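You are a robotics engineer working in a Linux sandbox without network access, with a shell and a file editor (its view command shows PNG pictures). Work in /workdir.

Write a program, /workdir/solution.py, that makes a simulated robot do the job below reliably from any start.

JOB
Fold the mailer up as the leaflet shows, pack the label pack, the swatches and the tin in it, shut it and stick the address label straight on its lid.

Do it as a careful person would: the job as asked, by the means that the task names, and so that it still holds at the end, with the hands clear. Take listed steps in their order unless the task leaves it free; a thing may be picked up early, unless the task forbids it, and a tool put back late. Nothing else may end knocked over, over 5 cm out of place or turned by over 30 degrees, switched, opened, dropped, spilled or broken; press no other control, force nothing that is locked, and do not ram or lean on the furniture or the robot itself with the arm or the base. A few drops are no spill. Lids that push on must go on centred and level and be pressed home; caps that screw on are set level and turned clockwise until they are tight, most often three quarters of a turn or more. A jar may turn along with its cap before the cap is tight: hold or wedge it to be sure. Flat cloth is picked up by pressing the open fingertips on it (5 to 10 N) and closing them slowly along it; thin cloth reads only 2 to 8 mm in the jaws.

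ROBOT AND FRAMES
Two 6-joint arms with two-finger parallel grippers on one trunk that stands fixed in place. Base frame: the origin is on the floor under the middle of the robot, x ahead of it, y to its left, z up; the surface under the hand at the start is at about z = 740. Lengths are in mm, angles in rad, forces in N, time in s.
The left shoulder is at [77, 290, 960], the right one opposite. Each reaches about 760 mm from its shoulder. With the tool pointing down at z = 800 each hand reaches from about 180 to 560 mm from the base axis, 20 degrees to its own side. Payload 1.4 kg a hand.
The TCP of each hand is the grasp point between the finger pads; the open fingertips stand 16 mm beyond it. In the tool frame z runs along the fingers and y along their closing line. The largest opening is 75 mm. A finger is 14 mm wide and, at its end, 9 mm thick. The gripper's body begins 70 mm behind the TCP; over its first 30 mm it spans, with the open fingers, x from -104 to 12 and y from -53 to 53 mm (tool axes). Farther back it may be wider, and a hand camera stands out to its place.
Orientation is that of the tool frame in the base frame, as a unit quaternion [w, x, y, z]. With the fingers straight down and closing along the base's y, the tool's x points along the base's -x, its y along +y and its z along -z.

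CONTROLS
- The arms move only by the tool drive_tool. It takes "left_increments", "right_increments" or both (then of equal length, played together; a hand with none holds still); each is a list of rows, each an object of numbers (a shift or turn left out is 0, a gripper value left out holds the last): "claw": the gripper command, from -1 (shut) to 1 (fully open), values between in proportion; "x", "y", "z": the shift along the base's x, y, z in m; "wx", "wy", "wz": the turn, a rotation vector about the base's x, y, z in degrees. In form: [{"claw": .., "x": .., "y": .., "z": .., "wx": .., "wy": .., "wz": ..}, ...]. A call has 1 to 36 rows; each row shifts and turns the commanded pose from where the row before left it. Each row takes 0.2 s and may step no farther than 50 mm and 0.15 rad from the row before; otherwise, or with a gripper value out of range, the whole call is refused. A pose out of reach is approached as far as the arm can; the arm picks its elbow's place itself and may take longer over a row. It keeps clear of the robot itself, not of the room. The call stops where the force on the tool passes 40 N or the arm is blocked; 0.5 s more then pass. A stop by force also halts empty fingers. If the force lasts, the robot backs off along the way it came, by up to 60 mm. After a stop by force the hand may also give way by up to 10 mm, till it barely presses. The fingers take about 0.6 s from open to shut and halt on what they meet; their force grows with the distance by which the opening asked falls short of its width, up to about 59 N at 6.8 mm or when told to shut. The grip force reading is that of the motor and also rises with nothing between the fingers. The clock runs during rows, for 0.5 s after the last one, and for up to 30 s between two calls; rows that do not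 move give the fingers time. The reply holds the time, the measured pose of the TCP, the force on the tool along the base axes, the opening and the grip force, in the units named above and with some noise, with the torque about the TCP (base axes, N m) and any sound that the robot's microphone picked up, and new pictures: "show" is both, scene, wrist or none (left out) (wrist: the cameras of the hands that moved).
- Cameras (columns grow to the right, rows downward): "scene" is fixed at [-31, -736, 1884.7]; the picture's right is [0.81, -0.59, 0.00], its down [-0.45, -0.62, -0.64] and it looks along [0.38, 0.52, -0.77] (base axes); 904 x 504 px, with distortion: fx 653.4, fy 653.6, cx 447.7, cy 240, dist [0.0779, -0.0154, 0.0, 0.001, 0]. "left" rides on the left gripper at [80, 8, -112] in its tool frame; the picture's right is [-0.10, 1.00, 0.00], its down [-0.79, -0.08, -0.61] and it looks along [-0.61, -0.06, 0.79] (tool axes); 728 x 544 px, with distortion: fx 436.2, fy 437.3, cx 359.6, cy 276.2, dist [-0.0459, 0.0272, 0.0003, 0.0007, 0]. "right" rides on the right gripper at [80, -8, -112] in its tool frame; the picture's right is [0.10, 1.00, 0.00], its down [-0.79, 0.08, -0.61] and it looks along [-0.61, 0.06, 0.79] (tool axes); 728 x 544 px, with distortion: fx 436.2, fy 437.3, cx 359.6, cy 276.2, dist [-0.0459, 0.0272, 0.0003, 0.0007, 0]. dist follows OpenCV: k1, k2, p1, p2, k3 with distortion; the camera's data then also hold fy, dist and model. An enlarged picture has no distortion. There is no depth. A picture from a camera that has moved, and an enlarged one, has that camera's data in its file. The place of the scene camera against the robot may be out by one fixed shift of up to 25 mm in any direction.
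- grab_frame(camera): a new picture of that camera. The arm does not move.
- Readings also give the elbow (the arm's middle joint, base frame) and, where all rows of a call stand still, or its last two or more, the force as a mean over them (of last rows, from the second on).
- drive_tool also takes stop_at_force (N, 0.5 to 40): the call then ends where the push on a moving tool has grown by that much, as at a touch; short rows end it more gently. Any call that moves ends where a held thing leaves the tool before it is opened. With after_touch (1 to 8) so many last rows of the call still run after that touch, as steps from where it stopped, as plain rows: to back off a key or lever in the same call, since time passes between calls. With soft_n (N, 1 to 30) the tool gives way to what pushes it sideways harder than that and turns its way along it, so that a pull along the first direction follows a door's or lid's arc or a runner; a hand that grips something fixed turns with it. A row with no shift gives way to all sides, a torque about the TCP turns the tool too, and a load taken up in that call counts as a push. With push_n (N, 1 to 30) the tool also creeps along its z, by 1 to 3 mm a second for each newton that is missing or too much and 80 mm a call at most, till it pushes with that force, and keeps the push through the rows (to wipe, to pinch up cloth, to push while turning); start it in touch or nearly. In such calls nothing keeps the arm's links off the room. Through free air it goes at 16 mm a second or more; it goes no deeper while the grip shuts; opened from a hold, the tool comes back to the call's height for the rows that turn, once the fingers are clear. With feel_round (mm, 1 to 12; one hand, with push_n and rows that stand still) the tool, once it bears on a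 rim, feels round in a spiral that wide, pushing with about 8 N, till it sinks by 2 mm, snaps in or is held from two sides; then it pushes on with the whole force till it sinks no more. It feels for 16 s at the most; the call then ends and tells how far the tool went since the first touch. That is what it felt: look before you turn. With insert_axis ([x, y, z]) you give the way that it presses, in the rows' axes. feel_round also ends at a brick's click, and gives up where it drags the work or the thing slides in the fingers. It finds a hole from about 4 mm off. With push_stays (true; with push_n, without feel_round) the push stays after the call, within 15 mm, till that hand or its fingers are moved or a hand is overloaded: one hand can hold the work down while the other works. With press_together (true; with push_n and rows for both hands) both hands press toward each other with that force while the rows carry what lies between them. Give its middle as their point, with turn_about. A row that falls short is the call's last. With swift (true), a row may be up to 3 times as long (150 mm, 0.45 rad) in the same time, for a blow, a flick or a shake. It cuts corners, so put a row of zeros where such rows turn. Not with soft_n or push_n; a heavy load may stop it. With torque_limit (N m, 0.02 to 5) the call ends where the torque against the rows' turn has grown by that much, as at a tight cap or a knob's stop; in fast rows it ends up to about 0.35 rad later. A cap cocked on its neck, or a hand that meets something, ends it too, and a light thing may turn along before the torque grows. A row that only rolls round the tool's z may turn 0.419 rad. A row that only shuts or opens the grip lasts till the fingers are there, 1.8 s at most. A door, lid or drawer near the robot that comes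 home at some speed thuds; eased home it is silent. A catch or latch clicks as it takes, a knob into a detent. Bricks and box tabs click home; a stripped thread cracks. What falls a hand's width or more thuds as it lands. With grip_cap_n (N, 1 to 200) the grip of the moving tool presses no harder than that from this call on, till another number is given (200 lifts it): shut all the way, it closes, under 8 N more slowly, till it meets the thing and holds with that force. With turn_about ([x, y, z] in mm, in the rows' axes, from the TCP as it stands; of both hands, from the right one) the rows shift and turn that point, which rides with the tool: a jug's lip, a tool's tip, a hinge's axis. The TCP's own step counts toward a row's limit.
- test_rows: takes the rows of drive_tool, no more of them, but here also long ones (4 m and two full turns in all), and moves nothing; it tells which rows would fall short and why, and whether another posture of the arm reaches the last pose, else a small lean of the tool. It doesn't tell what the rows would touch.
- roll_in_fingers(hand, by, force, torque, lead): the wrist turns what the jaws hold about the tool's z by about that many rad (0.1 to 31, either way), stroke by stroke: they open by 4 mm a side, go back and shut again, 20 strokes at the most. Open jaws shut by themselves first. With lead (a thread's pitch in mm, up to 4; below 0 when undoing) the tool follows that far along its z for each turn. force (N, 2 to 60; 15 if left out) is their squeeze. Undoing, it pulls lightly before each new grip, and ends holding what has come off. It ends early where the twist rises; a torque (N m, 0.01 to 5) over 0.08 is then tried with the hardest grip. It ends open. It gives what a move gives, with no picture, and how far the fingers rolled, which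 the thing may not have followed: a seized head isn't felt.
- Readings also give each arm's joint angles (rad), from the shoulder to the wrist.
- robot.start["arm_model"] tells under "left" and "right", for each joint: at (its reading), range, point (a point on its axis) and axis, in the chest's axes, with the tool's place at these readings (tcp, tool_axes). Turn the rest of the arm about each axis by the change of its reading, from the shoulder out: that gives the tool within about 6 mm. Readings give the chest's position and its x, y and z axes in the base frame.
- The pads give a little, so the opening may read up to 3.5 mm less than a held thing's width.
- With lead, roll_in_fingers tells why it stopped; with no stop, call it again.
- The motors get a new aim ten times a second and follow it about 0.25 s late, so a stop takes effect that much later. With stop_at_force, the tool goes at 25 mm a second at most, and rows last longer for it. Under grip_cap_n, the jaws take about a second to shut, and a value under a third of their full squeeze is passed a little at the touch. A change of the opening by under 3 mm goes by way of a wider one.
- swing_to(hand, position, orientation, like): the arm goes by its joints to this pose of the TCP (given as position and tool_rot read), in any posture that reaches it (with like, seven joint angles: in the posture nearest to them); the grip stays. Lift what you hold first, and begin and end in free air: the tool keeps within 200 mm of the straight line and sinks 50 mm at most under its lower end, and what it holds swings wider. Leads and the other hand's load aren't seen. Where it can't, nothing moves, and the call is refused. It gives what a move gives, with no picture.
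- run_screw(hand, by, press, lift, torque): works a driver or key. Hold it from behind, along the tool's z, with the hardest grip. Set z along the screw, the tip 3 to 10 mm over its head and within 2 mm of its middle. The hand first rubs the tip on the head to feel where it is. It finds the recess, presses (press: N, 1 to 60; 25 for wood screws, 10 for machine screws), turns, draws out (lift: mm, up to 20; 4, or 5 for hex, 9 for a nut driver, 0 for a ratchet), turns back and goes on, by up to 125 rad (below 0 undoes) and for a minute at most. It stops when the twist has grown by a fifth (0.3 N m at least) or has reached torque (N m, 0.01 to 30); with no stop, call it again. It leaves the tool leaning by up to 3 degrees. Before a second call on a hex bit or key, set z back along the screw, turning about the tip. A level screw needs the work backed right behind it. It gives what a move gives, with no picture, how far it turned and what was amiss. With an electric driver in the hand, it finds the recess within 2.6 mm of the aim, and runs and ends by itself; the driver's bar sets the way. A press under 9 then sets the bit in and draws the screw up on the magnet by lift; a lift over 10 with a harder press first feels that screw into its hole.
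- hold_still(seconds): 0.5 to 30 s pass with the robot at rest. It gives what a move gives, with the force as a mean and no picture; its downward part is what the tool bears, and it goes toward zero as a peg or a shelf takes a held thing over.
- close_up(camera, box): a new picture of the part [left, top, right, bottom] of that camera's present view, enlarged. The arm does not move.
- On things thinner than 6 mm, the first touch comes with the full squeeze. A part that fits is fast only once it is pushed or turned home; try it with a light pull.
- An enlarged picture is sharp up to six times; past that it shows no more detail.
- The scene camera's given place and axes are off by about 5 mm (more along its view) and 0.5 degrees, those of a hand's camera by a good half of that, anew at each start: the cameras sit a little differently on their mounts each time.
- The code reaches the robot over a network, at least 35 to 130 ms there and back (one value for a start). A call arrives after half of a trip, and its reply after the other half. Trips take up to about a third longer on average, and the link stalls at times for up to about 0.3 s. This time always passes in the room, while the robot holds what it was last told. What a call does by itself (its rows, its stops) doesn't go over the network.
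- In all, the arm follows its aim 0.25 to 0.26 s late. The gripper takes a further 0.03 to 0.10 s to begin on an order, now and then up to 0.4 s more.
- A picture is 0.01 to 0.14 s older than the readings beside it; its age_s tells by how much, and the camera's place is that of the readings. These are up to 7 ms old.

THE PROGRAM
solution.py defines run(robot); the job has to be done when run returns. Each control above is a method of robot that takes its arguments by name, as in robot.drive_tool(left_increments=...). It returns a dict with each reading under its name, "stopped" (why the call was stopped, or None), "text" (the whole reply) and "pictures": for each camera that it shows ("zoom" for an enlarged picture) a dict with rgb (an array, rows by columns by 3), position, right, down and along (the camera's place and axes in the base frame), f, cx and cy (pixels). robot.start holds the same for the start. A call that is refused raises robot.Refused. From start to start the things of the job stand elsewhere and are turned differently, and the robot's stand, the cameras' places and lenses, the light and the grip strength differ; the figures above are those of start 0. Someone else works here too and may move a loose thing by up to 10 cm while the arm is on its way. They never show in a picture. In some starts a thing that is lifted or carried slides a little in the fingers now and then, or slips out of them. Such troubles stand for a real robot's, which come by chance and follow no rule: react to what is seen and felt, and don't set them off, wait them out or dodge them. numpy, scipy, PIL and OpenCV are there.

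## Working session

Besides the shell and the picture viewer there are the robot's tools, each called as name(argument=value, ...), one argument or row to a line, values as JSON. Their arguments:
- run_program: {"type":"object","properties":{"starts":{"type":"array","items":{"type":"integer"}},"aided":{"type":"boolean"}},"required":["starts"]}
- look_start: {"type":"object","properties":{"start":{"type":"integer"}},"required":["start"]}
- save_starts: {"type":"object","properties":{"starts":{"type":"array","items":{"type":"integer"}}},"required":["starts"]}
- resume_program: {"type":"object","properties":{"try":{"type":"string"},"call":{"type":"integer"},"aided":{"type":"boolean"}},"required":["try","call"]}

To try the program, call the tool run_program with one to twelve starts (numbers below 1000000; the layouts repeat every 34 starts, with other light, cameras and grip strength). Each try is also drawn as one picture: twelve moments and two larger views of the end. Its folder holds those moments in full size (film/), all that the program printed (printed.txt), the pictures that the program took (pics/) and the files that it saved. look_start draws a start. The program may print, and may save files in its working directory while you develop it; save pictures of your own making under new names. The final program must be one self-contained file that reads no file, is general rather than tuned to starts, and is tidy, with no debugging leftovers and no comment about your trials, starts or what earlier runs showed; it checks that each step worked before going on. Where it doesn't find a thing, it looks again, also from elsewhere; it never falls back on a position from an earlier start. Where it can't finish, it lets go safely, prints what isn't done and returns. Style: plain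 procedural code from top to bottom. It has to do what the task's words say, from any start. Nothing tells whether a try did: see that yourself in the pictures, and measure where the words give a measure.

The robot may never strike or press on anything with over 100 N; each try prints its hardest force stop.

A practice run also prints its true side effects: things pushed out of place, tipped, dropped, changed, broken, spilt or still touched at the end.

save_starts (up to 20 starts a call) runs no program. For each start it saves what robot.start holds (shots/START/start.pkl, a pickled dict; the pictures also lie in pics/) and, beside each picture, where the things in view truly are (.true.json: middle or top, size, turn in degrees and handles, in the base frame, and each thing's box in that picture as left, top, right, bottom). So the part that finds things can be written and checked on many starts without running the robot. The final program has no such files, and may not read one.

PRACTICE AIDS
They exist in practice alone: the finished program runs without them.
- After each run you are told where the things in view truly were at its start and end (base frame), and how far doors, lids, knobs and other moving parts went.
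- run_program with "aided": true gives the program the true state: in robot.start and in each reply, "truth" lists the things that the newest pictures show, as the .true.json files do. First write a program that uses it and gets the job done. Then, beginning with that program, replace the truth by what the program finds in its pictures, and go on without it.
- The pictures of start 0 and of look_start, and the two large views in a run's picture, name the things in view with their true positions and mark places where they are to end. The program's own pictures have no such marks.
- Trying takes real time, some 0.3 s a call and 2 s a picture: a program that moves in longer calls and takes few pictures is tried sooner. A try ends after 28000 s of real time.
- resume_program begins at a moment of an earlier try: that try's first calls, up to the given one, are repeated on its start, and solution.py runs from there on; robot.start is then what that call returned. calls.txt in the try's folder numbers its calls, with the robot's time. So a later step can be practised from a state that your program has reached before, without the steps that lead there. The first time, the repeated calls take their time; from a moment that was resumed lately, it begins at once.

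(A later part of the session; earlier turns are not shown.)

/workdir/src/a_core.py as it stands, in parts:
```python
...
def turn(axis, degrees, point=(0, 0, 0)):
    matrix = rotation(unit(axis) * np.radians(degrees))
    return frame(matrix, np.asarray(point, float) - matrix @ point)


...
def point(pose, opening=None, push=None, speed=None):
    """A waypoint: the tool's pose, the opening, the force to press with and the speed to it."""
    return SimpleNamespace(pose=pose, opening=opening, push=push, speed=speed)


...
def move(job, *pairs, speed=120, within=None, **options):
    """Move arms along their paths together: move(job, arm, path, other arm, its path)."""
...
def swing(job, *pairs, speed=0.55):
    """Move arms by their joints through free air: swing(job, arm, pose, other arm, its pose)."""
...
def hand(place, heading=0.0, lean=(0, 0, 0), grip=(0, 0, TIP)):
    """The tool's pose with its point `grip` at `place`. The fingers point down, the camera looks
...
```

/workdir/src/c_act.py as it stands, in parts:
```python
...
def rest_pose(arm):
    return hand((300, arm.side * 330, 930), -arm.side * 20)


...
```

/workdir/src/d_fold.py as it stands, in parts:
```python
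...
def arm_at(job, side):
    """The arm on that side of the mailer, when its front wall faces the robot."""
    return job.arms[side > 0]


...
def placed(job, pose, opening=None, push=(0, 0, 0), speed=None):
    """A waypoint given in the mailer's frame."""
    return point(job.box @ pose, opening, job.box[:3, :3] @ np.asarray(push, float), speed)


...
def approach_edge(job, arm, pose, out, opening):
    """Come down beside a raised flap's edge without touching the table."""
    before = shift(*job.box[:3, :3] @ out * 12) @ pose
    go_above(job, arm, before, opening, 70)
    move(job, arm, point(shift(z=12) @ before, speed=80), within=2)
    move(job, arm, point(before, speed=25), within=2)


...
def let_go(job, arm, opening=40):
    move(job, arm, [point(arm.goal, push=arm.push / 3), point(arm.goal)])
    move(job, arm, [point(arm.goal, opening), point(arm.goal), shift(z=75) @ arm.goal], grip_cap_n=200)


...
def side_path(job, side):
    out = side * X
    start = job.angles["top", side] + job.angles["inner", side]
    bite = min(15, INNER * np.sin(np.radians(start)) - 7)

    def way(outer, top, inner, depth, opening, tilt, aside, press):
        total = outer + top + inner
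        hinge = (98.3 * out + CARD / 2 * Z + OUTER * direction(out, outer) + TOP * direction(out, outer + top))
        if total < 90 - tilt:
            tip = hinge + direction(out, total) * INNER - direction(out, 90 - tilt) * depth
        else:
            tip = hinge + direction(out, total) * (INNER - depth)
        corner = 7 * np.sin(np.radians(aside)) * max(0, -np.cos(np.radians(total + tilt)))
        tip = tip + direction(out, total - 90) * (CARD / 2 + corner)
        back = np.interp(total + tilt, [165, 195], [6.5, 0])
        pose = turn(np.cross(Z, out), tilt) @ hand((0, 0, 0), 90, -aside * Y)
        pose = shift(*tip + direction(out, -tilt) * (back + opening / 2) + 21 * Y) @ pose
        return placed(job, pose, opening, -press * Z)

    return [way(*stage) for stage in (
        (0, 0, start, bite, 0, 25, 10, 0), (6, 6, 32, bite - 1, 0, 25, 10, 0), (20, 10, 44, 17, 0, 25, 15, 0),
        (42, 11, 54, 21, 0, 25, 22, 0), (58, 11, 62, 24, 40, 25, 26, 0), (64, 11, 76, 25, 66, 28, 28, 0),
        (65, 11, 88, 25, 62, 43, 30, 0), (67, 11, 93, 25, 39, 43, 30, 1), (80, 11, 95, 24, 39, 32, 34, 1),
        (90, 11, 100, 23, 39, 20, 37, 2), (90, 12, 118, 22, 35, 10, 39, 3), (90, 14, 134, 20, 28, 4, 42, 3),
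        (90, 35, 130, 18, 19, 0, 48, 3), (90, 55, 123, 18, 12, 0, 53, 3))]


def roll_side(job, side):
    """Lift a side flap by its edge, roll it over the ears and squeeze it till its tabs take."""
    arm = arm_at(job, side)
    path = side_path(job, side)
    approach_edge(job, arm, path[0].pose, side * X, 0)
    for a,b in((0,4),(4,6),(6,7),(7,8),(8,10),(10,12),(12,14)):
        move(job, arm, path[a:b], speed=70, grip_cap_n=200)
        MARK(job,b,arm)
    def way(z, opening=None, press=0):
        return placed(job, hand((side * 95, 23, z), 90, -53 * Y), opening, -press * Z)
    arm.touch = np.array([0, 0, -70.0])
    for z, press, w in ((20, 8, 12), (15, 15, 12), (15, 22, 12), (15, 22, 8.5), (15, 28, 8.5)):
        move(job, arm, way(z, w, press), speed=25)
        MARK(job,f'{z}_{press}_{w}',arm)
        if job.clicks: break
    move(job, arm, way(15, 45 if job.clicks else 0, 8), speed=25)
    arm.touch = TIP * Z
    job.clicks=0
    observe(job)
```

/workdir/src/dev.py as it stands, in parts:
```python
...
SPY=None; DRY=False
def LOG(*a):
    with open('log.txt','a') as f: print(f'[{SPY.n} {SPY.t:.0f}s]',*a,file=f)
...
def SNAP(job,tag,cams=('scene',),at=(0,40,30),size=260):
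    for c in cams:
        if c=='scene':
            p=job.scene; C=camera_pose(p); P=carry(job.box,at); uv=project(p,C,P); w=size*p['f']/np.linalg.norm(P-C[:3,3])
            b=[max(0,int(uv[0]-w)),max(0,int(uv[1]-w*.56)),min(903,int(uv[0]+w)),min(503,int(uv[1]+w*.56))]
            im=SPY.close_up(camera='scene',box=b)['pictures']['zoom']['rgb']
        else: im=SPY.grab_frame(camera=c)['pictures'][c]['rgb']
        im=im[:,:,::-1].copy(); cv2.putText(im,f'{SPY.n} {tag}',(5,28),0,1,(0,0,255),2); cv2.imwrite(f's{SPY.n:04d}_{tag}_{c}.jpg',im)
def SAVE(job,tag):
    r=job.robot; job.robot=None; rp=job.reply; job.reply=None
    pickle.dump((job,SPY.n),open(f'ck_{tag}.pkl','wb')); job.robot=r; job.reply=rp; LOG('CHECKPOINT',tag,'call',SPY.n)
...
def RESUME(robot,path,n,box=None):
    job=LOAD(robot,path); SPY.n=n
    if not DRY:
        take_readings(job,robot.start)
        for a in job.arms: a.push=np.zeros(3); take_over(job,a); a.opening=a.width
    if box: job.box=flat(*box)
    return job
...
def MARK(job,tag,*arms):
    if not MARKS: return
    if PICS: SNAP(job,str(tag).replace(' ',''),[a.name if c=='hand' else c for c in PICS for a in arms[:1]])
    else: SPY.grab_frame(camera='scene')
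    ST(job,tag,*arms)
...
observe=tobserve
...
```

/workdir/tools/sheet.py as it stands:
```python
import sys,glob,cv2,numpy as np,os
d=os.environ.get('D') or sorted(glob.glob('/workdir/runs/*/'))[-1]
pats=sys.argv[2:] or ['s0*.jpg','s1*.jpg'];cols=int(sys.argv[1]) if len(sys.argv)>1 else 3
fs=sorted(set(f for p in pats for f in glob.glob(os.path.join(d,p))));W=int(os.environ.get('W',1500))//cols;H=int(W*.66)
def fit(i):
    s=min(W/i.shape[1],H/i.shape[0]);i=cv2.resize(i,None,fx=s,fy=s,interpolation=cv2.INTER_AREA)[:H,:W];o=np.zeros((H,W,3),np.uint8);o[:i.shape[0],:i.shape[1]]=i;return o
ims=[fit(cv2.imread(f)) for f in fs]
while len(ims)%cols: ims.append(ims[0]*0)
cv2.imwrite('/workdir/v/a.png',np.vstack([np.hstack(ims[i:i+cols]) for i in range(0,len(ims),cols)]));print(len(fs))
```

```bash
cd /workdir && ./l2 && python3 tools/sheet.py 3
```

```text
[302 539s] ==> F=84 B=84 rO=90 rP=39 rI=127 box=[379, -24, 741],-99,t0
[307 543s] 19_10_0  r:tip[92.  39.9 16. ] err[-4.6  0.9 -3.1] F[ 0.8 -0.4  7.2] w14 F=85 B=82 rO=90 rP=56 rI=122 box=[402, -27, 741],-102,t0
[307 543s] [90.4, 55.5, 121.7] 6.8
[310 545s] 18_22_0  r:tip[93.9 37.3 11.6] err[-2.9 -1.7 -6.5] F[ 3.4 -1.6 21.8] w10 F=85 B=82 rO=90 rP=61 rI=118 box=[401, -27, 741],-101,t0
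[310 545s] [90.4, 61.3, 118.3] 29.0
[313 546s] 18_34_0  r:tip[96.5 33.9  5. ] err[ -0.3  -5.1 -13.1] F[ 0.   0.5 28.7] w11 F=85 B=82 rO=90 rP=65 rI=114 box=[401, -27, 741],-101,t0
[313 546s] [90.4, 65.3, 114.5] 7.3
[316 548s] 18_39_0  r:tip[96.5 33.3  3.8] err[ -0.3  -5.7 -14.3] F[-0.6  1.9 31.9] w11 F=85 B=83 rO=90 rP=69 rI=111 box=[401, -27, 741],-101,t0
[316 548s] [90.4, 69.1, 110.9] 7.4
[319 549s] 18_43_0  r:tip[96.7 32.5  2.7] err[ -0.1  -6.5 -15.4] F[-3.   1.6 33.2] w11 F=85 B=83 rO=90 rP=74 rI=106 box=[401, -27, 742],-101,t0
[319 549s] [90.3, 74.1, 106.1] 7.8
[320 550s]    ~ heard: click, click
[322 550s] 18_47_0  r:tip[96.6 32.2  1.8] err[ -0.1  -6.8 -16.3] F[-1.8  2.7 35.5] w11 F=85 B=83 rO=90 rP=80 rI=101 box=[401, -27, 741],-101,t0
[322 550s] [90.3, 79.6, 100.7] 7.7
[326 552s] end  r:tip[103.4  33.2  19.4] err[ 7.1 -5.8 -2.7] F[-0.5  0.2 -0.7] w40 B=84 rO=90 rP=79 rI=100 box=[393, -29, 741],-100,t0
8
```

```bash
cd /workdir && python3 - <<'E'
s=open('src/d_fold.py').read()
i=s.index('def roll_side')
s=s[:i]+'''def roll_side(job, side):
    """Lift a side flap by its edge and roll it over the ears. The fingers then hold the double wall
    together while the palm presses on its top till the tabs click. The hand keeps hold of the wall."""
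    arm = arm_at(job, side)
    path = side_path(job, side)
    approach_edge(job, arm, path[0].pose, side * X, 0)
    move(job, arm, path, speed=70, grip_cap_n=200)
    MARK(job,'rolled',arm)

    def way(height, opening, press):
        pose = turn(Y, -side * 6, (side * 95, 0, 35)) @ hand((side * 95, 31, height), 90, -52 * Y)
        return placed(job, pose, opening, -press * Z)

    arm.touch, job.clicks = np.array([0, 0, -85.0]), 0
    move(job, arm, [way(22, 20, 4), way(18, 20, 9)], speed=40)
    move(job, arm, [way(17, 0, 10)] * 3, grip_cap_n=5)
    MARK(job,'gripped',arm)
    for press in (24, 36, 42, 46, 50, 54, 58, 62):
        move(job, arm, [way(16, 0, press)] * 2)
        MARK(job,press,arm)
        if job.clicks:
            break
    move(job, arm, [way(16, 0, 25), way(17, 0, 12)])
    observe(job)
'''
s=s.replace('''(90, 35, 130, 18, 19, 0, 48, 3), (90, 55, 123, 18, 12, 0, 53, 3))]''','''(90, 35, 130, 18, 19, 2, 48, 3))]''')
s=s.replace("(back + opening / 2) + 21 * Y)","(back + opening / 2) + np.interp(aside, [30, 48], [21, 28]) * Y)")
open('src/d_fold.py','w').write(s)
E
cat > src/x12.py <<'E'
def run(robot):
    job=RESUME(robot,'/workdir/runs/050_start7/ck_c2.pkl',279); L,R=job.arms
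    L.opening=0
    if not DRY: observe(job)
    move(job,L,point(L.goal,push=-7*Z))
    roll_side(job,1)
    let_go(job,L)
    observe(job)
    roll_side(job,-1)
    let_go(job,L); let_go(job,R)
    swing(job,L,rest_pose(L),R,rest_pose(R))
    observe(job); SNAP(job,'end')
    SAVE(job,'e')
E
./mk x12.py && python3 tools/dry.py 7 2>&1 | grep -E '!!|EXC|time|rror' | head; cat src/c_act.py
```

```text
[317 43s] !! roll_side hands 23 [ -97  -17 -167] [ -89   32 -167] table 13
[318 45s] !! roll_side hands 23 [ -97  -17 -167] [ -89   32 -167] table 13
[320 46s] !! roll_side hands 23 [ -97  -17 -167] [ -89   32 -167] table 13
[322 47s] !! roll_side hands 23 [ -97  -17 -167] [ -89   32 -167] table 13
[324 48s] !! roll_side hands 23 [ -97  -17 -167] [ -89   32 -167] table 13
[326 49s] !! roll_side hands 23 [ -97  -17 -167] [ -89   32 -167] table 13
[328 50s] !! roll_side hands 23 [ -97  -17 -167] [ -89   32 -167] table 13
[330 51s] !! roll_side hands 23 [ -97  -17 -167] [ -89   32 -167] table 13
[332 52s] !! roll_side hands 23 [ -97  -17 -167] [ -89   32 -167] table 13
[334 53s] !! roll_side hands 23 [ -97  -17 -167] [ -89   32 -167] table 13
# ---------------------------------------------------------------- holding and folding

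def rest_pose(arm):
    return hand((300, arm.side * 330, 930), -arm.side * 20)


def go_above(job, arm, pose, opening=None, height=60):
    """Bring a hand through free air to just over a pose."""
    if opening is not None:
        arm.opening = opening
    swing(job, arm, shift(z=height) @ pose)


def press_down(job, force, *pairs, within=None):
    """Set fingertips gently on the card or the table and keep pressing: press_down(job, force, arm, pose, ...)."""
    pairs = list(zip(pairs[0::2], pairs[1::2]))
    move(job, *(item for arm, pose in pairs for item in (
        arm, [shift(z=22) @ pose, point(shift(z=8) @ pose, speed=40)])), within=within)
    move(job, *(item for arm, pose in pairs for item in (
        arm, [point(pose, speed=20), point(pose, push=-min(3, force / 2) * Z), point(pose, push=-force * Z)])))


def let_up(job, arm, height=70):
    move(job, arm, [point(arm.goal, push=arm.push / 3), point(arm.goal), shift(z=height) @ arm.goal])


def room_of(arm, path):
    """How far the joints stay from their limits, and the elbow from straight, along a path."""
    poses = [getattr(way, "pose", way) for way in path]
    joints, room = posture(arm, poses[0]), np.inf
    for pose in poses:
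        joints, short = solve(arm, pose, joints)
        spare = np.minimum(joints - arm.limits[:, 0] - [0, 0, 0.6, 0, 0, 0], arm.limits[:, 1] - joints)
        room = min(room, spare.min() if short < 1 else -0.7 - short / 100)
    return room


def within_reach(arm, make_path, leans=(0, 10, 20, 28, 36)):
    """The path for the least of these leans that leaves the joints enough room."""
    paths = [make_path(lean) for lean in leans]
    return paths[int(np.argmax([min(room_of(arm, path), 0.2) for path in paths]))]


def wrist_heading(arm, place):
    """The heading of the hand at a place when its wrist is not rolled."""
    away = np.asarray(place)[:2] - arm.points[0][:2]
    return np.degrees(np.arctan2(away[1], away[0]))


def reaching(arm, place, going=np.zeros(3)):
    """A hand that points down at a place, leaning toward its shoulder as far as its reach asks.
    If it is to slide that way, it also leans so that the fingertips trail the wrist."""
    away = np.r_[np.asarray(place)[:2] - arm.points[0][:2], 0]
    inward, sideways = -unit(away), np.cross(Z, unit(away))
    lean = max(np.interp(np.linalg.norm(away), [440, 520, 590, 660], [0.01, 15, 30, 44]), 18 * going @ inward)
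    return hand(place, wrist_heading(arm, place), inward * lean + sideways * 8 * (going @ sideways))


def on_table(pose, opening=0.0, height=0.0):
    """The pose raised or lowered till the lowest corner of the fingertips is at this height."""
    corners = carry(pose, [(x, y * (opening / 2 + 6.5), TIP) for x in (-7, 7) for y in (-1, 1)])
    return shift(z=TABLE + height - corners[:, 2].min()) @ pose


def slide_blank(job, move_by, turn_by, force=10, speed=75, radius=118):
    """One stroke of two fingertips that press on the flat blank. The card follows only in part."""
    middle = carry(job.box, (0, 25, 0))
    count = int(max(abs(turn_by) / 12, np.linalg.norm(move_by) / 40)) + 1
    starts, paths = [], []
    for arm in job.arms:
        places = np.array([middle + np.r_[move_by, 0] * part
                           + carry(turn(Z, turn_by * (part - 0.5)), arm.side * radius * Y)
                           for part in np.arange(count + 1) / count])
        ways = [unit(step) for step in np.gradient(places, axis=0)]
        poses = [on_table(reaching(arm, place, way), 0, CARD + 1) for place, way in zip(places, ways)]
        starts += [arm, poses[0]]
        pushes = [force * (0.5 * way - Z) for way in ways]
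        paths += [arm, [point(poses[0], push=(pushes[0] - force * Z) / 2), point(poses[0], push=pushes[0])]
                  + [point(pose, push=push) for pose, push in zip(poses[1:], pushes[1:])]
                  + [point(poses[-1], push=-force * Z), point(poses[-1], push=-force / 3 * Z), point(poses[-1]),
                     shift(z=50) @ poses[-1]]]
        arm.opening = 0
    swing(job, *(shift(z=50) @ item if k % 2 else item for k, item in enumerate(starts)))
    try:
        press_down(job, force, *starts)
        move(job, *paths, speed=speed)
    except Stopped:
        LOG('slide stopped',job.reply['text'][:80])
        move(job, *(item for arm in job.arms for item in (arm, shift(z=50) @ arm.goal)))


def bring_blank(job, goal):
    for _ in range(10):
        turn_by = wrap(yaw_of(goal) - yaw_of(job.box))
        move_by = (carry(goal, (0, 25, 0)) - carry(job.box, (0, 25, 0)))[:2]
        if abs(turn_by) < 4 and np.linalg.norm(move_by) < 12:
            return
        slide_blank(job, move_by * 1.1, np.clip(turn_by / 0.68, -72, 72))
        look_at_blank(job)


# ---------------------------------------------------------------- the things to pack

def grasp_pose(arm, place, yaw):
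    heading = wrist_heading(arm, place)
    if yaw is not None:
        heading += (yaw - heading + 90) % 180 - 90
    return hand((*place, TABLE + 5), heading)


def park(job, arm, place, yaw, spot):
    pose = grasp_pose(arm, place, yaw)
    go_above(job, arm, pose, 75, 70)
    move(job, arm, [shift(z=20) @ pose, point(pose, speed=50)], within=2.5, grip_cap_n=25)
    move(job, arm, point(pose, 0))
    goal = hand((*spot, TABLE + 6), wrist_heading(arm, spot))
    move(job, arm, [shift(z=60) @ pose, shift(z=60) @ goal, shift(z=15) @ goal, point(goal, speed=40)], speed=200)
    move(job, arm, [point(goal, 75), point(goal), shift(z=70) @ goal], speed=200)
```

```bash
cd /workdir && python3 - <<'E'
s=open('src/d_fold.py').read()
s=s.replace('''    def way(height, opening, press):
        pose = turn(Y, -side * 6, (side''','''    def way(height, opening, press, tilt=6):
        pose = turn(Y, -side * tilt, (side''')
s=s.replace("move(job, arm, [way(16, 0, 25), way(17, 0, 12)])","move(job, arm, [way(16, 0, 25), way(17, 0, 14), way(17, 0, 14, -2)])")
open('src/d_fold.py','w').write(s)
E
./mk x12.py && python3 tools/dry.py 7 2>&1 | grep -E '!!|EXC|time|rror' | head -4
```

```text
time 65
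```

resume_program(
  try="runs/050_start7",
  call=279,
  aided=true,
)

```text
start 7: the program ran to its end; ended at 538 s after 31 calls; force stops 1, the hardest at 41 N; side effects: sample box lid is still touched; sample box left dust is still touched; sample box left back ear is still touched; sample box right side is still touched; sample box right roll is still touched; sample box right inner is still touched; picture: runs/062_start7/film.png
truly, at the start (base frame, mm): mailer middle [362.0, -96.0, 741.0], turned -94.0 degrees; label pack middle [389.0, 230.0, 748.0], turned -74.0 degrees; mailer inside top [366.0, -96.0, 743.0], turned -94.0 degrees; address label middle [540.0, -438.0, 815.0], turned -63.0 degrees; mailer left front ear middle [282.0, 31.0, 741.0], turned to -0.0 degrees (shut 90.0, open 0.0); mailer right outer wall middle [353.0, -226.0, 741.0], turned to -0.0 degrees (shut 90.0, open 0.0); mailer right wall top middle [351.0, -260.0, 741.0], turned to 0.0 degrees (shut 90.0, open 0.0); mailer right front ear middle [265.0, -210.0, 741.0], turned to -0.0 degrees (shut 90.0, open 0.0); mailer left outer wall middle [372.0, 34.0, 741.0], turned to -0.0 degrees (shut 90.0, open 0.0); mailer right back ear middle [443.0, -223.0, 741.0], turned to 0.0 degrees (shut 90.0, open 0.0); mailer left wall top middle [374.0, 69.0, 741.0], turned to 0.0 degrees (shut 90.0, open 0.0); mailer right inner wall middle [348.0, -295.0, 741.0], turned to 0.0 degrees (shut 90.0, open 0.0); mailer left inner wall middle [377.0, 103.0, 741.0], turned to 0.0 degrees (shut 90.0, open 0.0); mailer front wall middle [272.0, -89.0, 741.0], turned to 0.0 degrees (shut 90.0, open 0.0); mailer back wall middle [453.0, -102.0, 741.0], turned to -0.0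 degrees (shut 90.0, open 0.0); mailer left back ear middle [460.0, 19.0, 741.0], turned to 0.0 degrees (shut 90.0, open 0.0)
truly, at the end (base frame, mm): mailer middle [380.0, -23.0, 741.0], turned -99.0 degrees; swatches middle [363.0, 394.0, 748.0], turned -22.0 degrees; tin middle [265.0, -374.0, 748.0], turned 79.0 degrees; address label middle [540.0, -438.0, 815.0], turned -63.0 degrees; mailer left back ear middle [426.0, 66.0, 771.0], turned to 89.2 degrees (shut 90.0, open 0.0); mailer right outer wall middle [366.0, -121.0, 773.0], turned to 89.7 degrees (shut 90.0, open 0.0); mailer right wall top middle [366.0, -117.0, 806.0], turned to 70.1 degrees (shut 90.0, open 0.0); mailer right front ear middle [331.0, -112.0, 774.0], turned to 89.7 degrees (shut 90.0, open 0.0); mailer left outer wall middle [400.0, 105.0, 742.0], turned to 0.4 degrees (shut 90.0, open 0.0); mailer left front ear middle [359.0, 75.0, 774.0], turned to 91.8 degrees (shut 90.0, open 0.0); mailer left lid wing middle [462.0, 76.0, 862.0], turned to -0.9 degrees (shut 90.0, open 0.0); mailer left wall top middle [405.0, 140.0, 742.0], turned to 0.4 degrees (shut 90.0, open 0.0); mailer back wall middle [438.0, -32.0, 773.0], turned to 91.3 degrees (shut 90.0, open 0.0); mailer right lid wing middle [429.0, -142.0, 862.0], turned to -0.0 degrees (shut 90.0, open 0.0); mailer left inner wall middle [410.0, 171.0, 754.0], turned to 21.4 degrees (shut 90.0, open 0.0); mailer front wall middle [319.0, -14.0, 773.0], turned to 84.4 degrees (shut 90.0, open 0.0)
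truly, parts that move: mailer left front ear turns from 90 (shut) to 0 (open) degrees: -0 at the start, -0 to 91.8 on the way, 91.8 at the end; mailer right outer wall turns from 90 (shut) to 0 (open) degrees: -0 at the start, -0 to 90.5 on the way, 89.7 at the end; mailer right wall top turns from 90 (shut) to 0 (open) degrees: 0 at the start, 0 to 70.3 on the way, 70.1 at the end; mailer right front ear turns from 90 (shut) to 0 (open) degrees: -0 at the start, -0 to 90 on the way, 89.7 at the end; mailer left outer wall turns from 90 (shut) to 0 (open) degrees: -0 at the start, -0 to 0.4 on the way, 0.4 at the end; mailer right back ear turns from 90 (shut) to 0 (open) degrees: 0 at the start, 0 to 90.2 on the way, 89.6 at the end; mailer left wall top turns from 90 (shut) to 0 (open) degrees: 0 at the start, 0 to 0.4 on the way, 0.4 at the end; mailer right inner wall turns from 90 (shut) to 0 (open) degrees: 0 at the start, 0 to 136.7 on the way, 105 at the end
```

```bash
cd /workdir && ./l2 && python3 tools/sheet.py 2
```

```text
[282 506s] ==> F=84 B=92 L=-12 lI=21 rbe=88 box=[381, -26, 743],-100,t1
[293 525s] rolled  r:tip[85.2 29.  36.6] err[-5.2  1.   6.8] F[ 1.1 -4.2 12.2] w20 rO=90 rP=27 rI=134 box=[380, -23, 741],-99,t0
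[296 529s] gripped  r:tip[89.1 34.3 21.1] err[-7.8  3.3  4. ] F[ 1.4 -0.5 11.5] w20 B=92 rO=90 rP=46 rI=126 box=[381, -23, 741],-99,t0
[298 530s] 24  r:tip[92.1 31.  15.8] err[-4.9 -0.  -0.3] F[-1.6 -1.8 23.4] w20 B=92 rO=90 rP=49 rI=124 box=[381, -23, 741],-99,t0
[300 531s] 36  r:tip[94.2 28.6 10.3] err[-2.8 -2.4 -5.8] F[-3.8 -2.1 29.1] w20 B=91 rO=90 rP=50 rI=123 box=[380, -23, 741],-99,t0
[302 532s] 42  r:tip[94.5 28.2  8.8] err[-2.5 -2.8 -7.3] F[-4.7 -0.1 32.6] w20 B=91 rO=90 rP=52 rI=122 box=[380, -23, 741],-99,t0
[304 534s] 46  r:tip[94.7 27.6  7.6] err[-2.3 -3.4 -8.5] F[-4.5 -0.2 36.1] w20 B=91 rO=90 rP=59 rI=116 box=[380, -23, 741],-99,t0
[306 535s] 50  r:tip[94.6 27.   6.3] err[-2.3 -4.  -9.8] F[-3.9  3.4 38.3] w20 B=91 rO=90 rP=68 rI=107 box=[380, -23, 741],-99,t0
[307 536s]    ~ stopped in row 2 (right hand): the force on the tool passed its limit at 41 N (the readings are from after the stop)
[309 538s] EXC Stopped('the arm was stopped: stopped in row 2 (right hand): the force on the tool passed its limit at 41 N (the readings are from after the stop)') [('run', 'roll_side(job,1)'), ('roll
[310 538s] B=91 rO=90 rP=70 rI=105 box=[380, -23, 741],-99,t0Traceback (most recent call last):
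  File "/workdir/tools/sheet.py", line 9, in <module>
    cv2.imwrite('/workdir/v/a.png',np.vstack([np.hstack(ims[i:i+cols]) for i in range(0,len(ims),cols)]));print(len(fs))
                                   ~~~~~~~~~^^^^^^^^^^^^^^^^^^^^^^^^^^^^^^^^^^^^^^^^^^^^^^^^^^^^^^^^^^^^
    return _nx.concatenate(arrs, 0, dtype=dtype, casting=casting)
           ~~~~~~~~~~~~~~~^^^^^^^^^^^^^^^^^^^^^^^^^^^^^^^^^^^^^^^
ValueError: need at least one array to concatenate
```

```bash
cd /workdir && cat > src/x12.py <<'E'
def run(robot):
    job=RESUME(robot,'/workdir/runs/050_start7/ck_c2.pkl',293); L,R=job.arms
    L.opening=0
    if not DRY: observe(job)
    move(job,L,point(L.goal,push=-7*Z))
    arm=R;side=1
    def way(height, opening, press, tilt=2):
        pose = turn(Y, -side * tilt, (side * 95, 0, 35)) @ hand((side * 95, 34, height), 90, -52 * Y)
        return placed(job, pose, opening, -press * Z)
    def mark(t):
        MARK(job,t,arm); t=SPY.truth; DRY or LOG('      ',[t['right '+n]['now'] for n in('outer wall','wall top','inner wall')],job.reply['right_grasp_force'])
    arm.touch, job.clicks = np.array([0, 0, -85.0]), 0
    move(job, arm, [way(22, 20, 4), way(18, 18, 10), way(17, 16, 18)], speed=40)
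    mark('down')
    for press in (24, 32, 38, 43, 47):
        move(job, arm, [way(16, None, press), way(16, 9, press), way(16, 9, press)], grip_cap_n=20)
        mark(f'{press} shut')
        if job.clicks: break
        move(job, arm, [way(16, arm.width+3.2, press)] * 2)
        mark(f'{press} open')
        if job.clicks: break
E
./mk x12.py && python3 tools/dry.py 7 2>&1 | grep -E '!!|EXC|time|rror' | head -4
```

```text
time 21
```

resume_program(
  try="runs/062_start7",
  call=293,
  aided=true,
)

```text
start 7: the program ran to its end; ended at 538 s after 18 calls; force stops 0; side effects: sample box lid is still touched; sample box left dust is still touched; sample box left back ear is still touched; sample box right side is still touched; sample box right roll is still touched; sample box right inner is still touched; picture: runs/063_start7/film.png
truly, at the start (base frame, mm): mailer middle [362.0, -96.0, 741.0], turned -94.0 degrees; label pack middle [389.0, 230.0, 748.0], turned -74.0 degrees; mailer inside top [366.0, -96.0, 743.0], turned -94.0 degrees; address label middle [540.0, -438.0, 815.0], turned -63.0 degrees; mailer left front ear middle [282.0, 31.0, 741.0], turned to -0.0 degrees (shut 90.0, open 0.0); mailer right outer wall middle [353.0, -226.0, 741.0], turned to -0.0 degrees (shut 90.0, open 0.0); mailer right wall top middle [351.0, -260.0, 741.0], turned to 0.0 degrees (shut 90.0, open 0.0); mailer right front ear middle [265.0, -210.0, 741.0], turned to -0.0 degrees (shut 90.0, open 0.0); mailer left outer wall middle [372.0, 34.0, 741.0], turned to -0.0 degrees (shut 90.0, open 0.0); mailer right back ear middle [443.0, -223.0, 741.0], turned to 0.0 degrees (shut 90.0, open 0.0); mailer left wall top middle [374.0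, 69.0, 741.0], turned to 0.0 degrees (shut 90.0, open 0.0); mailer right inner wall middle [348.0, -295.0, 741.0], turned to 0.0 degrees (shut 90.0, open 0.0); mailer left inner wall middle [377.0, 103.0, 741.0], turned to 0.0 degrees (shut 90.0, open 0.0); mailer front wall middle [272.0, -89.0, 741.0], turned to 0.0 degrees (shut 90.0, open 0.0); mailer back wall middle [453.0, -102.0, 741.0], turned to -0.0 degrees (shut 90.0, open 0.0); mailer left back ear middle [460.0, 19.0, 741.0], turned to 0.0 degrees (shut 90.0, open 0.0)
truly, at the end (base frame, mm): mailer middle [382.0, -24.0, 741.0], turned -98.0 degrees; swatches middle [363.0, 394.0, 748.0], turned -22.0 degrees; tin middle [265.0, -374.0, 748.0], turned 79.0 degrees; address label middle [540.0, -438.0, 815.0], turned -63.0 degrees; mailer left back ear middle [426.0, 67.0, 771.0], turned to 88.2 degrees (shut 90.0, open 0.0); mailer right outer wall middle [369.0, -122.0, 773.0], turned to 89.9 degrees (shut 90.0, open 0.0); mailer right wall top middle [369.0, -118.0, 805.0], turned to 88.2 degrees (shut 90.0, open 0.0); mailer right front ear middle [333.0, -114.0, 774.0], turned to 89.6 degrees (shut 90.0, open 0.0); mailer left outer wall middle [399.0, 105.0, 742.0], turned to 0.4 degrees (shut 90.0, open 0.0); mailer left front ear middle [359.0, 74.0, 774.0], turned to 91.8 degrees (shut 90.0, open 0.0); mailer left lid wing middle [462.0, 77.0, 862.0], turned to -1.8 degrees (shut 90.0, open 0.0); mailer left wall top middle [404.0, 139.0, 742.0], turned to 0.4 degrees (shut 90.0, open 0.0); mailer back wall middle [439.0, -32.0, 773.0], turned to 91.2 degrees (shut 90.0, open 0.0); mailer left inner wall middle [408.0, 171.0, 754.0], turned to 21.4 degrees (shut 90.0, open 0.0); mailer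 right lid wing middle [432.0, -142.0, 862.0], turned to -0.0 degrees (shut 90.0, open 0.0); mailer front wall middle [320.0, -16.0, 773.0], turned to 84.3 degrees (shut 90.0, open 0.0)
truly, parts that move: mailer left front ear turns from 90 (shut) to 0 (open) degrees: -0 at the start, -0 to 91.8 on the way, 91.8 at the end; mailer right outer wall turns from 90 (shut) to 0 (open) degrees: -0 at the start, -0 to 90.5 on the way, 89.9 at the end; mailer right wall top turns from 90 (shut) to 0 (open) degrees: 0 at the start, 0 to 88.2 on the way, 88.2 at the end; mailer right front ear turns from 90 (shut) to 0 (open) degrees: -0 at the start, -0 to 90 on the way, 89.6 at the end; mailer left outer wall turns from 90 (shut) to 0 (open) degrees: -0 at the start, -0 to 0.4 on the way, 0.4 at the end; mailer right back ear turns from 90 (shut) to 0 (open) degrees: 0 at the start, 0 to 90.1 on the way, 89.6 at the end; mailer left wall top turns from 90 (shut) to 0 (open) degrees: 0 at the start, 0 to 0.4 on the way, 0.4 at the end; mailer right inner wall turns from 90 (shut) to 0 (open) degrees: 0 at the start, 0 to 136.7 on the way, 92.2 at the end
```

```bash
cd /workdir && ./l2 | sed -E 's/ box=.*//; s/B=9. rO.*//'
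```

```text
[296 527s] ==> rO=90 rP=30 rI=132
[299 530s] down  r:tip[92.  36.9 18.4] err[-3.7  2.9  1.4] F[-0.4 -2.1 17.4] w16 B=91 lbe=88 rO=90 rP=48 rI=125
[299 530s]        [90.4, 48.5, 124.7] 5.8
[301 531s] 24 shut  r:tip[96.4 34.6 14.4] err[ 0.8  0.6 -1.6] F[ 2.1 -1.7 24.5] w13 B=91 lbe=88 rO=90 rP=55 rI=123
[301 531s]        [90.5, 54.9, 123.1] 13.4
[303 532s] 24 open  r:tip[96.6 34.7 12.8] err[ 0.9  0.7 -3.3] F[-0.4  0.  22.4] w15 B=91 lbe=88 rO=90 rP=69 rI=109
[303 532s]        [89.9, 69.4, 108.8] 0.2
[305 534s] 32 shut  r:tip[98.8 32.6  8.1] err[ 3.2 -1.4 -7.9] F[ 0.5 -0.6 32.6] w11 B=91 lbe=88 rO=90 rP=69 rI=111
[305 534s]        [90.0, 69.4, 110.6] 18.8
[307 536s] 32 open  r:tip[99.  32.5  7.6] err[ 3.4 -1.5 -8.4] F[-1.6  1.  28. ] w14 B=91 lbe=88 rO=90 rP=70 rI=109
[307 536s]        [89.9, 70.5, 108.7] 0.5
[309 537s] 38 shut  r:tip[98.8 31.9  6.6] err[ 3.1 -2.1 -9.4] F[-0.9  0.8 33. ] w11 B=91 lbe=88 rO=90 rP=76 rI=104
[309 537s]        [90.2, 75.7, 104.5] 13.5
[310 538s]    ~ heard: click, click
[311 538s] 38 open  r:tip[99.4 31.9  5.8] err[  3.7  -2.1 -10.2] F[-2.1  0.7 33.7] w15 B=91 lbe=88 rO=90 rP=88 rI=92
[311 538s]        [89.9, 88.2, 92.2] 0.0
```

```bash
cd /workdir && python3 - <<'E'
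s=open('src/d_fold.py').read()
i=s.index("    def way(height, opening, press, tilt=6)")
s=s[:i]+'''    def way(height, opening, press, tilt=2):
        pose = turn(Y, -side * tilt, (side * 95, 0, 35)) @ hand((side * 95, 34, height), 90, -52 * Y)
        return placed(job, pose, opening, -press * Z)

    arm.touch, job.clicks = np.array([0, 0, -85.0]), 0
    move(job, arm, [way(22, 20, 4), way(18, 18, 10), way(17, 16, 18), way(16, 16, 28)], speed=40)
    for press in (33, 37, 39, 41, 43, 45, 47):
        move(job, arm, [way(16, 9, press)] * 3, grip_cap_n=20)
        move(job, arm, [way(16, arm.width + 3.2, press)] * 2)
        MARK(job,press,arm)
        if job.clicks:
            break
    move(job, arm, [way(16, 9, 25), way(17, 9, 14), way(17, 9, 14, -2)])
    observe(job)
'''
open('src/d_fold.py','w').write(s)
E
cat > src/x12.py <<'E'
def run(robot):
    job=RESUME(robot,'/workdir/runs/050_start7/ck_c2.pkl',279); L,R=job.arms
    L.opening=0
    if not DRY: observe(job)
    move(job,L,point(L.goal,push=-7*Z))
    roll_side(job,1)
    let_go(job,L)
    observe(job)
    roll_side(job,-1)
    let_go(job,L); let_go(job,R)
    swing(job,L,rest_pose(L),R,rest_pose(R))
    observe(job); SNAP(job,'end')
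    SAVE(job,'e')
E
./mk x12.py && python3 tools/dry.py 7 2>&1 | grep -E '!!|EXC|time|rror' | head -4
```

```text
time 77
```

resume_program(
  try="runs/050_start7",
  call=279,
  aided=true,
)

```text
start 7: the program ran to its end; ended at 579 s after 64 calls; force stops 1, the hardest at 40 N; side effects: sample box right side is still touched; sample box right roll is still touched; sample box right inner is still touched; sample box left side is still touched; sample box left roll is still touched; sample box left inner is still touched; picture: runs/064_start7/film.png
truly, at the start (base frame, mm): mailer middle [362.0, -96.0, 741.0], turned -94.0 degrees; label pack middle [389.0, 230.0, 748.0], turned -74.0 degrees; mailer inside top [366.0, -96.0, 743.0], turned -94.0 degrees; address label middle [540.0, -438.0, 815.0], turned -63.0 degrees; mailer left front ear middle [282.0, 31.0, 741.0], turned to -0.0 degrees (shut 90.0, open 0.0); mailer right outer wall middle [353.0, -226.0, 741.0], turned to -0.0 degrees (shut 90.0, open 0.0); mailer right wall top middle [351.0, -260.0, 741.0], turned to 0.0 degrees (shut 90.0, open 0.0); mailer right front ear middle [265.0, -210.0, 741.0], turned to -0.0 degrees (shut 90.0, open 0.0); mailer left outer wall middle [372.0, 34.0, 741.0], turned to -0.0 degrees (shut 90.0, open 0.0); mailer right back ear middle [443.0, -223.0, 741.0], turned to 0.0 degrees (shut 90.0, open 0.0); mailer left wall top middle [374.0, 69.0, 741.0], turned to 0.0 degrees (shut 90.0, open 0.0); mailer right inner wall middle [348.0, -295.0, 741.0], turned to 0.0 degrees (shut 90.0, open 0.0); mailer left inner wall middle [377.0, 103.0, 741.0], turned to 0.0 degrees (shut 90.0, open 0.0); mailer front wall middle [272.0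, -89.0, 741.0], turned to 0.0 degrees (shut 90.0, open 0.0); mailer back wall middle [453.0, -102.0, 741.0], turned to -0.0 degrees (shut 90.0, open 0.0); mailer left back ear middle [460.0, 19.0, 741.0], turned to 0.0 degrees (shut 90.0, open 0.0)
truly, at the end (base frame, mm): mailer middle [381.0, -29.0, 742.0], turned -99.0 degrees; label pack middle [265.0, 475.0, 748.0], turned 40.0 degrees; swatches middle [363.0, 394.0, 748.0], turned -22.0 degrees; tin middle [265.0, -374.0, 748.0], turned 79.0 degrees; address label middle [540.0, -438.0, 815.0], turned -63.0 degrees; mailer right outer wall middle [366.0, -127.0, 773.0], turned to 89.5 degrees (shut 90.0, open 0.0); mailer left outer wall middle [397.0, 68.0, 774.0], turned to 90.2 degrees (shut 90.0, open 0.0); mailer left inner wall middle [396.0, 61.0, 775.0], turned to 100.5 degrees (shut 90.0, open 0.0); mailer left back ear middle [432.0, 59.0, 775.0], turned to 89.8 degrees (shut 90.0, open 0.0); mailer right wall top middle [366.0, -123.0, 805.0], turned to 88.6 degrees (shut 90.0, open 0.0); mailer left wall top middle [396.0, 64.0, 805.0], turned to 79.8 degrees (shut 90.0, open 0.0); mailer right front ear middle [331.0, -118.0, 774.0], turned to 89.5 degrees (shut 90.0, open 0.0); mailer left front ear middle [361.0, 70.0, 774.0], turned to 89.8 degrees (shut 90.0, open 0.0); mailer back wall middle [443.0, -39.0, 774.0], turned to 84.2 degrees (shut 90.0, open 0.0); mailer left lid wing middle [470.0, 68.0, 863.0], turned to -0.7 degrees (shut 90.0, open 0.0); mailer right lid wing middle [434.0, -150.0, 863.0], turned to 0.0 degrees (shut 90.0, open 0.0)
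truly, parts that move: mailer left front ear turns from 90 (shut) to 0 (open) degrees: -0 at the start, -0 to 91.8 on the way, 89.8 at the end; mailer right outer wall turns from 90 (shut) to 0 (open) degrees: -0 at the start, -0 to 90.5 on the way, 89.5 at the end; mailer right wall top turns from 90 (shut) to 0 (open) degrees: 0 at the start, 0 to 88.7 on the way, 88.6 at the end; mailer right front ear turns from 90 (shut) to 0 (open) degrees: -0 at the start, -0 to 90 on the way, 89.5 at the end; mailer left outer wall turns from 90 (shut) to 0 (open) degrees: -0 at the start, -0 to 90.4 on the way, 90.2 at the end; mailer right back ear turns from 90 (shut) to 0 (open) degrees: 0 at the start, 0 to 90.1 on the way, 89.5 at the end; mailer left wall top turns from 90 (shut) to 0 (open) degrees: 0 at the start, 0 to 79.8 on the way, 79.8 at the end; mailer right inner wall turns from 90 (shut) to 0 (open) degrees: 0 at the start, 0 to 138.8 on the way, 91.8 at the end
```

```bash
cd /workdir && ./l2; python3 tools/sheet.py 2
```

```text
[282 506s] ==> F=84 B=92 L=-12 lI=21 rbe=88 box=[381, -26, 743],-100,t1
[291 523s]    ~ stopped in row 35 (right hand): the held thing left the tool
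[295 526s] rolled  r:tip[84.8 26.6 33.5] err[-5.7 -1.4  3.7] F[ 0.9 -5.  13.6] w20 lbe=88 rO=90 rP=30 rI=132 box=[381, -23, 741],-97,t0
[299 531s] 33  r:tip[93.6 26.7  6.1] err[ -2.   -7.3 -10. ] F[-1.5  0.8 27.2] w16 B=91 lbe=88 rO=90 rP=70 rI=107 box=[381, -23, 742],-97,t0
[302 534s] 37  r:tip[94.6 26.3  5.7] err[ -1.1  -7.7 -10.3] F[-1.8 -0.  31.6] w14 B=91 lbe=88 rO=90 rP=71 rI=108 box=[381, -23, 741],-97,t0
[304 536s]    ~ heard: click, click
[305 536s] 39  r:tip[95.  26.   4.5] err[ -0.7  -8.  -11.5] F[-1.3 -0.8 36. ] w14 B=91 lbe=87 rO=90 rP=88 rI=92 box=[381, -23, 741],-97,t0
[307 538s] ==> B=91 lbe=88 rO=90 rP=89 rI=92 box=[380, -23, 741],-97,t0
[310 541s] ==> F=84 B=86 L=-2 lbe=88 rO=90 rP=89 rI=92 box=[381, -25, 744],-99,t1
[320 559s] rolled  l:tip[-85.3  23.4  30.5] err[ 5.1 -4.6  0.7] F[-0.8 -3.9  8.6] w20 lO=90 lP=36 lI=129 rO=90 rP=89 rI=92 box=[381, -29, 741],-99,t0
[321 561s]    ~ stopped in row 7 (left hand): the held thing left the tool
[327 567s] 33  l:tip[-89.7  21.9   1.9] err[  6.  -12.1 -14.1] F[ 2.7 -1.6 28.8] w17 lO=90 lP=70 lI=107 rO=90 rP=89 rI=92 box=[381, -29, 741],-99,t0
[330 569s] 37  l:tip[-89.4  21.2   1.2] err[  6.3 -12.8 -14.8] F[ 2.1 -0.4 30.6] w16 lO=90 lP=70 lI=108 rO=90 rP=89 rI=92 box=[381, -29, 741],-99,t0
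[333 572s] 39  l:tip[-89.1  20.5   0.2] err[  6.5 -13.5 -15.8] F[ 1.3 -0.4 34.8] w14 lO=90 lP=70 lI=108 rO=90 rP=89 rI=92 box=[381, -29, 741],-99,t0
[336 574s] 41  l:tip[-89.3  20.3  -0.2] err[  6.3 -13.7 -16.2] F[ 2.8 -0.7 36. ] w14 lO=90 lP=70 lI=109 rO=90 rP=89 rI=92 box=[381, -29, 741],-99,t0
[339 576s] 43  l:tip[-89.6  20.   -0.5] err[  6.1 -14.  -16.5] F[ 3.1 -0.2 36.5] w13 lO=90 lP=69 lI=110 rO=90 rP=89 rI=92 box=[381, -29, 741],-99,t0
[340 578s]    ~ stopped in row 3 (left hand): the force on the tool passed its limit at 40 N (the readings are from after the stop)
[341 578s]    ~ heard: click, click
[342 579s] EXC Stopped('the arm was stopped: stopped in row 3 (left hand): the force on the tool passed its limit at 40 N (the readings are from after the stop)') [('run', 'roll_side(job,-1)'), ('roll
[343 579s] lO=90 lP=80 lI=100 rO=90 rP=89 rI=92 box=[381, -29, 742],-99,t0Traceback (most recent call last):
  File "/workdir/tools/sheet.py", line 9, in <module>
    cv2.imwrite('/workdir/v/a.png',np.vstack([np.hstack(ims[i:i+cols]) for i in range(0,len(ims),cols)]));print(len(fs))
                                   ~~~~~~~~~^^^^^^^^^^^^^^^^^^^^^^^^^^^^^^^^^^^^^^^^^^^^^^^^^^^^^^^^^^^^
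    return _nx.concatenate(arrs, 0, dtype=dtype, casting=casting)
           ~~~~~~~~~~~~~~~^^^^^^^^^^^^^^^^^^^^^^^^^^^^^^^^^^^^^^^
ValueError: need at least one array to concatenate
```

```bash
cd /workdir && python3 - <<'E'
s=open('src/d_fold.py').read()
i=s.index("def roll_side")
s=s[:i]+'''def roll_side(job, side):
    """Lift a side flap by its edge and roll it over the ears."""
    arm = arm_at(job, side)
    path = side_path(job, side)
    approach_edge(job, arm, path[0].pose, side * X, 0)
    move(job, arm, path, speed=70, grip_cap_n=200)
    MARK(job,'rolled',arm)


def lock_side(job, side):
    """Squeeze a rolled wall together and press on it with the palm; it slips down as the grip
    eases, till its tabs click. The hand stays on the wall to hold the mailer."""
    arm = arm_at(job, side)

    def way(height, opening, press, tilt=4):
        pose = turn(Y, -side * tilt, (side * 95, 0, 35)) @ hand((side * 95, 36, height), 90, -52 * Y)
        return placed(job, pose, opening, -press * Z)
    def mark(t):
        MARK(job,t,arm); t=SPY.truth; DRY or LOG('      ',[t[('right ','left ')[side<0]+n]['now'] for n in('outer wall','wall top','inner wall')],job.reply[arm.name+'_grasp_force'])

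    arm.touch, job.clicks = np.array([0, 0, -85.0]), 0
    move(job, arm, [way(22, 20, 4), way(18, 18, 10)], speed=40)
    for press in (33, 36, 38, 40, 42, 44):
        move(job, arm, [way(17, None, 14), way(17, 0, 14), way(16, 0, press - 8), way(16, 0, press)], grip_cap_n=200)
        mark('shut')
        move(job, arm, [way(16, 0, press)] * 3, grip_cap_n=1)
        mark('eased')
        move(job, arm, [way(16, arm.width + 4.5, press)] * 2, grip_cap_n=200)
        mark(press)
        if job.clicks:
            break
    move(job, arm, [way(16, 17, 25), way(17, 17, 14), way(17, 17, 14, -2)])
    observe(job)
'''
open('src/d_fold.py','w').write(s)
E
cat > src/x12.py <<'E'
def run(robot):
    job=RESUME(robot,'/workdir/runs/050_start7/ck_c2.pkl',320); L,R=job.arms
    if not DRY: observe(job)
    R.touch=np.array([0, 0, -85.0])
    move(job,R,point(R.goal,17,push=-14*Z))
    lock_side(job,-1)
    let_go(job,L); let_go(job,R)
    swing(job,L,rest_pose(L),R,rest_pose(R))
    observe(job); SNAP(job,'end')
    SAVE(job,'e')
E
./mk x12.py && python3 tools/dry.py 7 2>&1 | grep -E 'EXC|time|rror' | head -4
```

```text
time 35
```

resume_program(
  try="runs/064_start7",
  call=320,
  aided=true,
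)

```text
start 7: the program ran to its end; ended at 582 s after 20 calls; force stops 0; side effects: none; picture: runs/065_start7/film.png
truly, at the start (base frame, mm): mailer middle [362.0, -96.0, 741.0], turned -94.0 degrees; label pack middle [389.0, 230.0, 748.0], turned -74.0 degrees; mailer inside top [366.0, -96.0, 743.0], turned -94.0 degrees; address label middle [540.0, -438.0, 815.0], turned -63.0 degrees; mailer left front ear middle [282.0, 31.0, 741.0], turned to -0.0 degrees (shut 90.0, open 0.0); mailer right outer wall middle [353.0, -226.0, 741.0], turned to -0.0 degrees (shut 90.0, open 0.0); mailer right wall top middle [351.0, -260.0, 741.0], turned to 0.0 degrees (shut 90.0, open 0.0); mailer right front ear middle [265.0, -210.0, 741.0], turned to -0.0 degrees (shut 90.0, open 0.0); mailer left outer wall middle [372.0, 34.0, 741.0], turned to -0.0 degrees (shut 90.0, open 0.0); mailer right back ear middle [443.0, -223.0, 741.0], turned to 0.0 degrees (shut 90.0, open 0.0); mailer left wall top middle [374.0, 69.0, 741.0], turned to 0.0 degrees (shut 90.0, open 0.0); mailer right inner wall middle [348.0, -295.0, 741.0], turned to 0.0 degrees (shut 90.0, open 0.0); mailer left inner wall middle [377.0, 103.0, 741.0], turned to 0.0 degrees (shut 90.0, open 0.0); mailer front wall middle [272.0, -89.0, 741.0], turned to 0.0 degrees (shut 90.0, open 0.0); mailer back wall middle [453.0, -102.0, 741.0], turned to -0.0 degrees (shut 90.0, open 0.0); mailer left back ear middle [460.0, 19.0, 741.0], turned to 0.0 degrees (shut 90.0, open 0.0)
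truly, at the end (base frame, mm): mailer middle [385.0, -34.0, 741.0], turned -100.0 degrees; label pack middle [265.0, 475.0, 748.0], turned 40.0 degrees; mailer inside top [389.0, -35.0, 743.0], turned -100.0 degrees; swatches middle [363.0, 394.0, 748.0], turned -22.0 degrees; tin middle [265.0, -374.0, 748.0], turned 79.0 degrees; address label middle [540.0, -438.0, 815.0], turned -63.0 degrees; mailer right lid wing middle [436.0, -156.0, 862.0], turned to 0.0 degrees (shut 90.0, open 0.0); mailer right wall top middle [368.0, -128.0, 805.0], turned to 88.4 degrees (shut 90.0, open 0.0); mailer right outer wall middle [367.0, -131.0, 773.0], turned to 89.5 degrees (shut 90.0, open 0.0); mailer right front ear middle [333.0, -122.0, 774.0], turned to 89.5 degrees (shut 90.0, open 0.0); mailer right inner wall middle [369.0, -124.0, 774.0], turned to 90.9 degrees (shut 90.0, open 0.0); mailer right back ear middle [403.0, -134.0, 774.0], turned to 89.5 degrees (shut 90.0, open 0.0); mailer left wall top middle [401.0, 59.0, 805.0], turned to 85.6 degrees (shut 90.0, open 0.0); mailer left front ear middle [366.0, 66.0, 774.0], turned to 89.5 degrees (shut 90.0, open 0.0); mailer left lid wing middle [475.0, 62.0, 862.0], turned to -0.7 degrees (shut 90.0, open 0.0); mailer left outer wall middle [402.0, 63.0, 773.0], turned to 89.5 degrees (shut 90.0, open 0.0)
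truly, parts that move: mailer left front ear turns from 90 (shut) to 0 (open) degrees: -0 at the start, -0 to 91.8 on the way, 89.5 at the end; mailer right outer wall turns from 90 (shut) to 0 (open) degrees: -0 at the start, -0 to 90.5 on the way, 89.5 at the end; mailer right wall top turns from 90 (shut) to 0 (open) degrees: 0 at the start, 0 to 88.9 on the way, 88.4 at the end; mailer right front ear turns from 90 (shut) to 0 (open) degrees: -0 at the start, -0 to 90 on the way, 89.5 at the end; mailer left outer wall turns from 90 (shut) to 0 (open) degrees: -0 at the start, -0 to 90.5 on the way, 89.5 at the end; mailer right back ear turns from 90 (shut) to 0 (open) degrees: 0 at the start, 0 to 90.1 on the way, 89.5 at the end; mailer left wall top turns from 90 (shut) to 0 (open) degrees: 0 at the start, 0 to 86.6 on the way, 85.6 at the end; mailer right inner wall turns from 90 (shut) to 0 (open) degrees: 0 at the start, 0 to 138.8 on the way, 90.9 at the end
```

```bash
cd /workdir && ./l2 | sed -E 's/ lO=.*box/ box/'; python3 tools/sheet.py 2
```

```text
[321 560s]    ~ stopped (left hand): the held thing left the tool
[323 561s] ==> B=84 box=[381, -29, 742],-99,t0
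[327 566s] shut  l:tip[-89.7  29.    5.4] err[  6.6  -7.  -10.6] F[-4.9 -4.7 32.5] w9 box=[385, -35, 741],-100,t0
[327 566s]        [90.5, 57.5, 121.9] 50.5
[328 568s]    ~ heard: click, click
[329 568s] eased  l:tip[-90.6  29.2   2. ] err[  5.7  -6.8 -14. ] F[-2.3 -2.9 29.9] w10 box=[385, -35, 741],-100,t0
[329 568s]        [90.4, 85.4, 95.0] 4.2
[331 569s] 33  l:tip[-92.2  29.4   1.6] err[  4.1  -6.6 -14.5] F[ 0.7 -1.4 30.1] w15 box=[385, -35, 741],-100,t0
[331 569s]        [89.6, 86.6, 93.8] 0.3
[333 571s] ==> box=[385, -34, 742],-100,t0
[339 581s] ==> box=[385, -34, 741],-100,t0
[340 581s] CHECKPOINT e call 340
1
```

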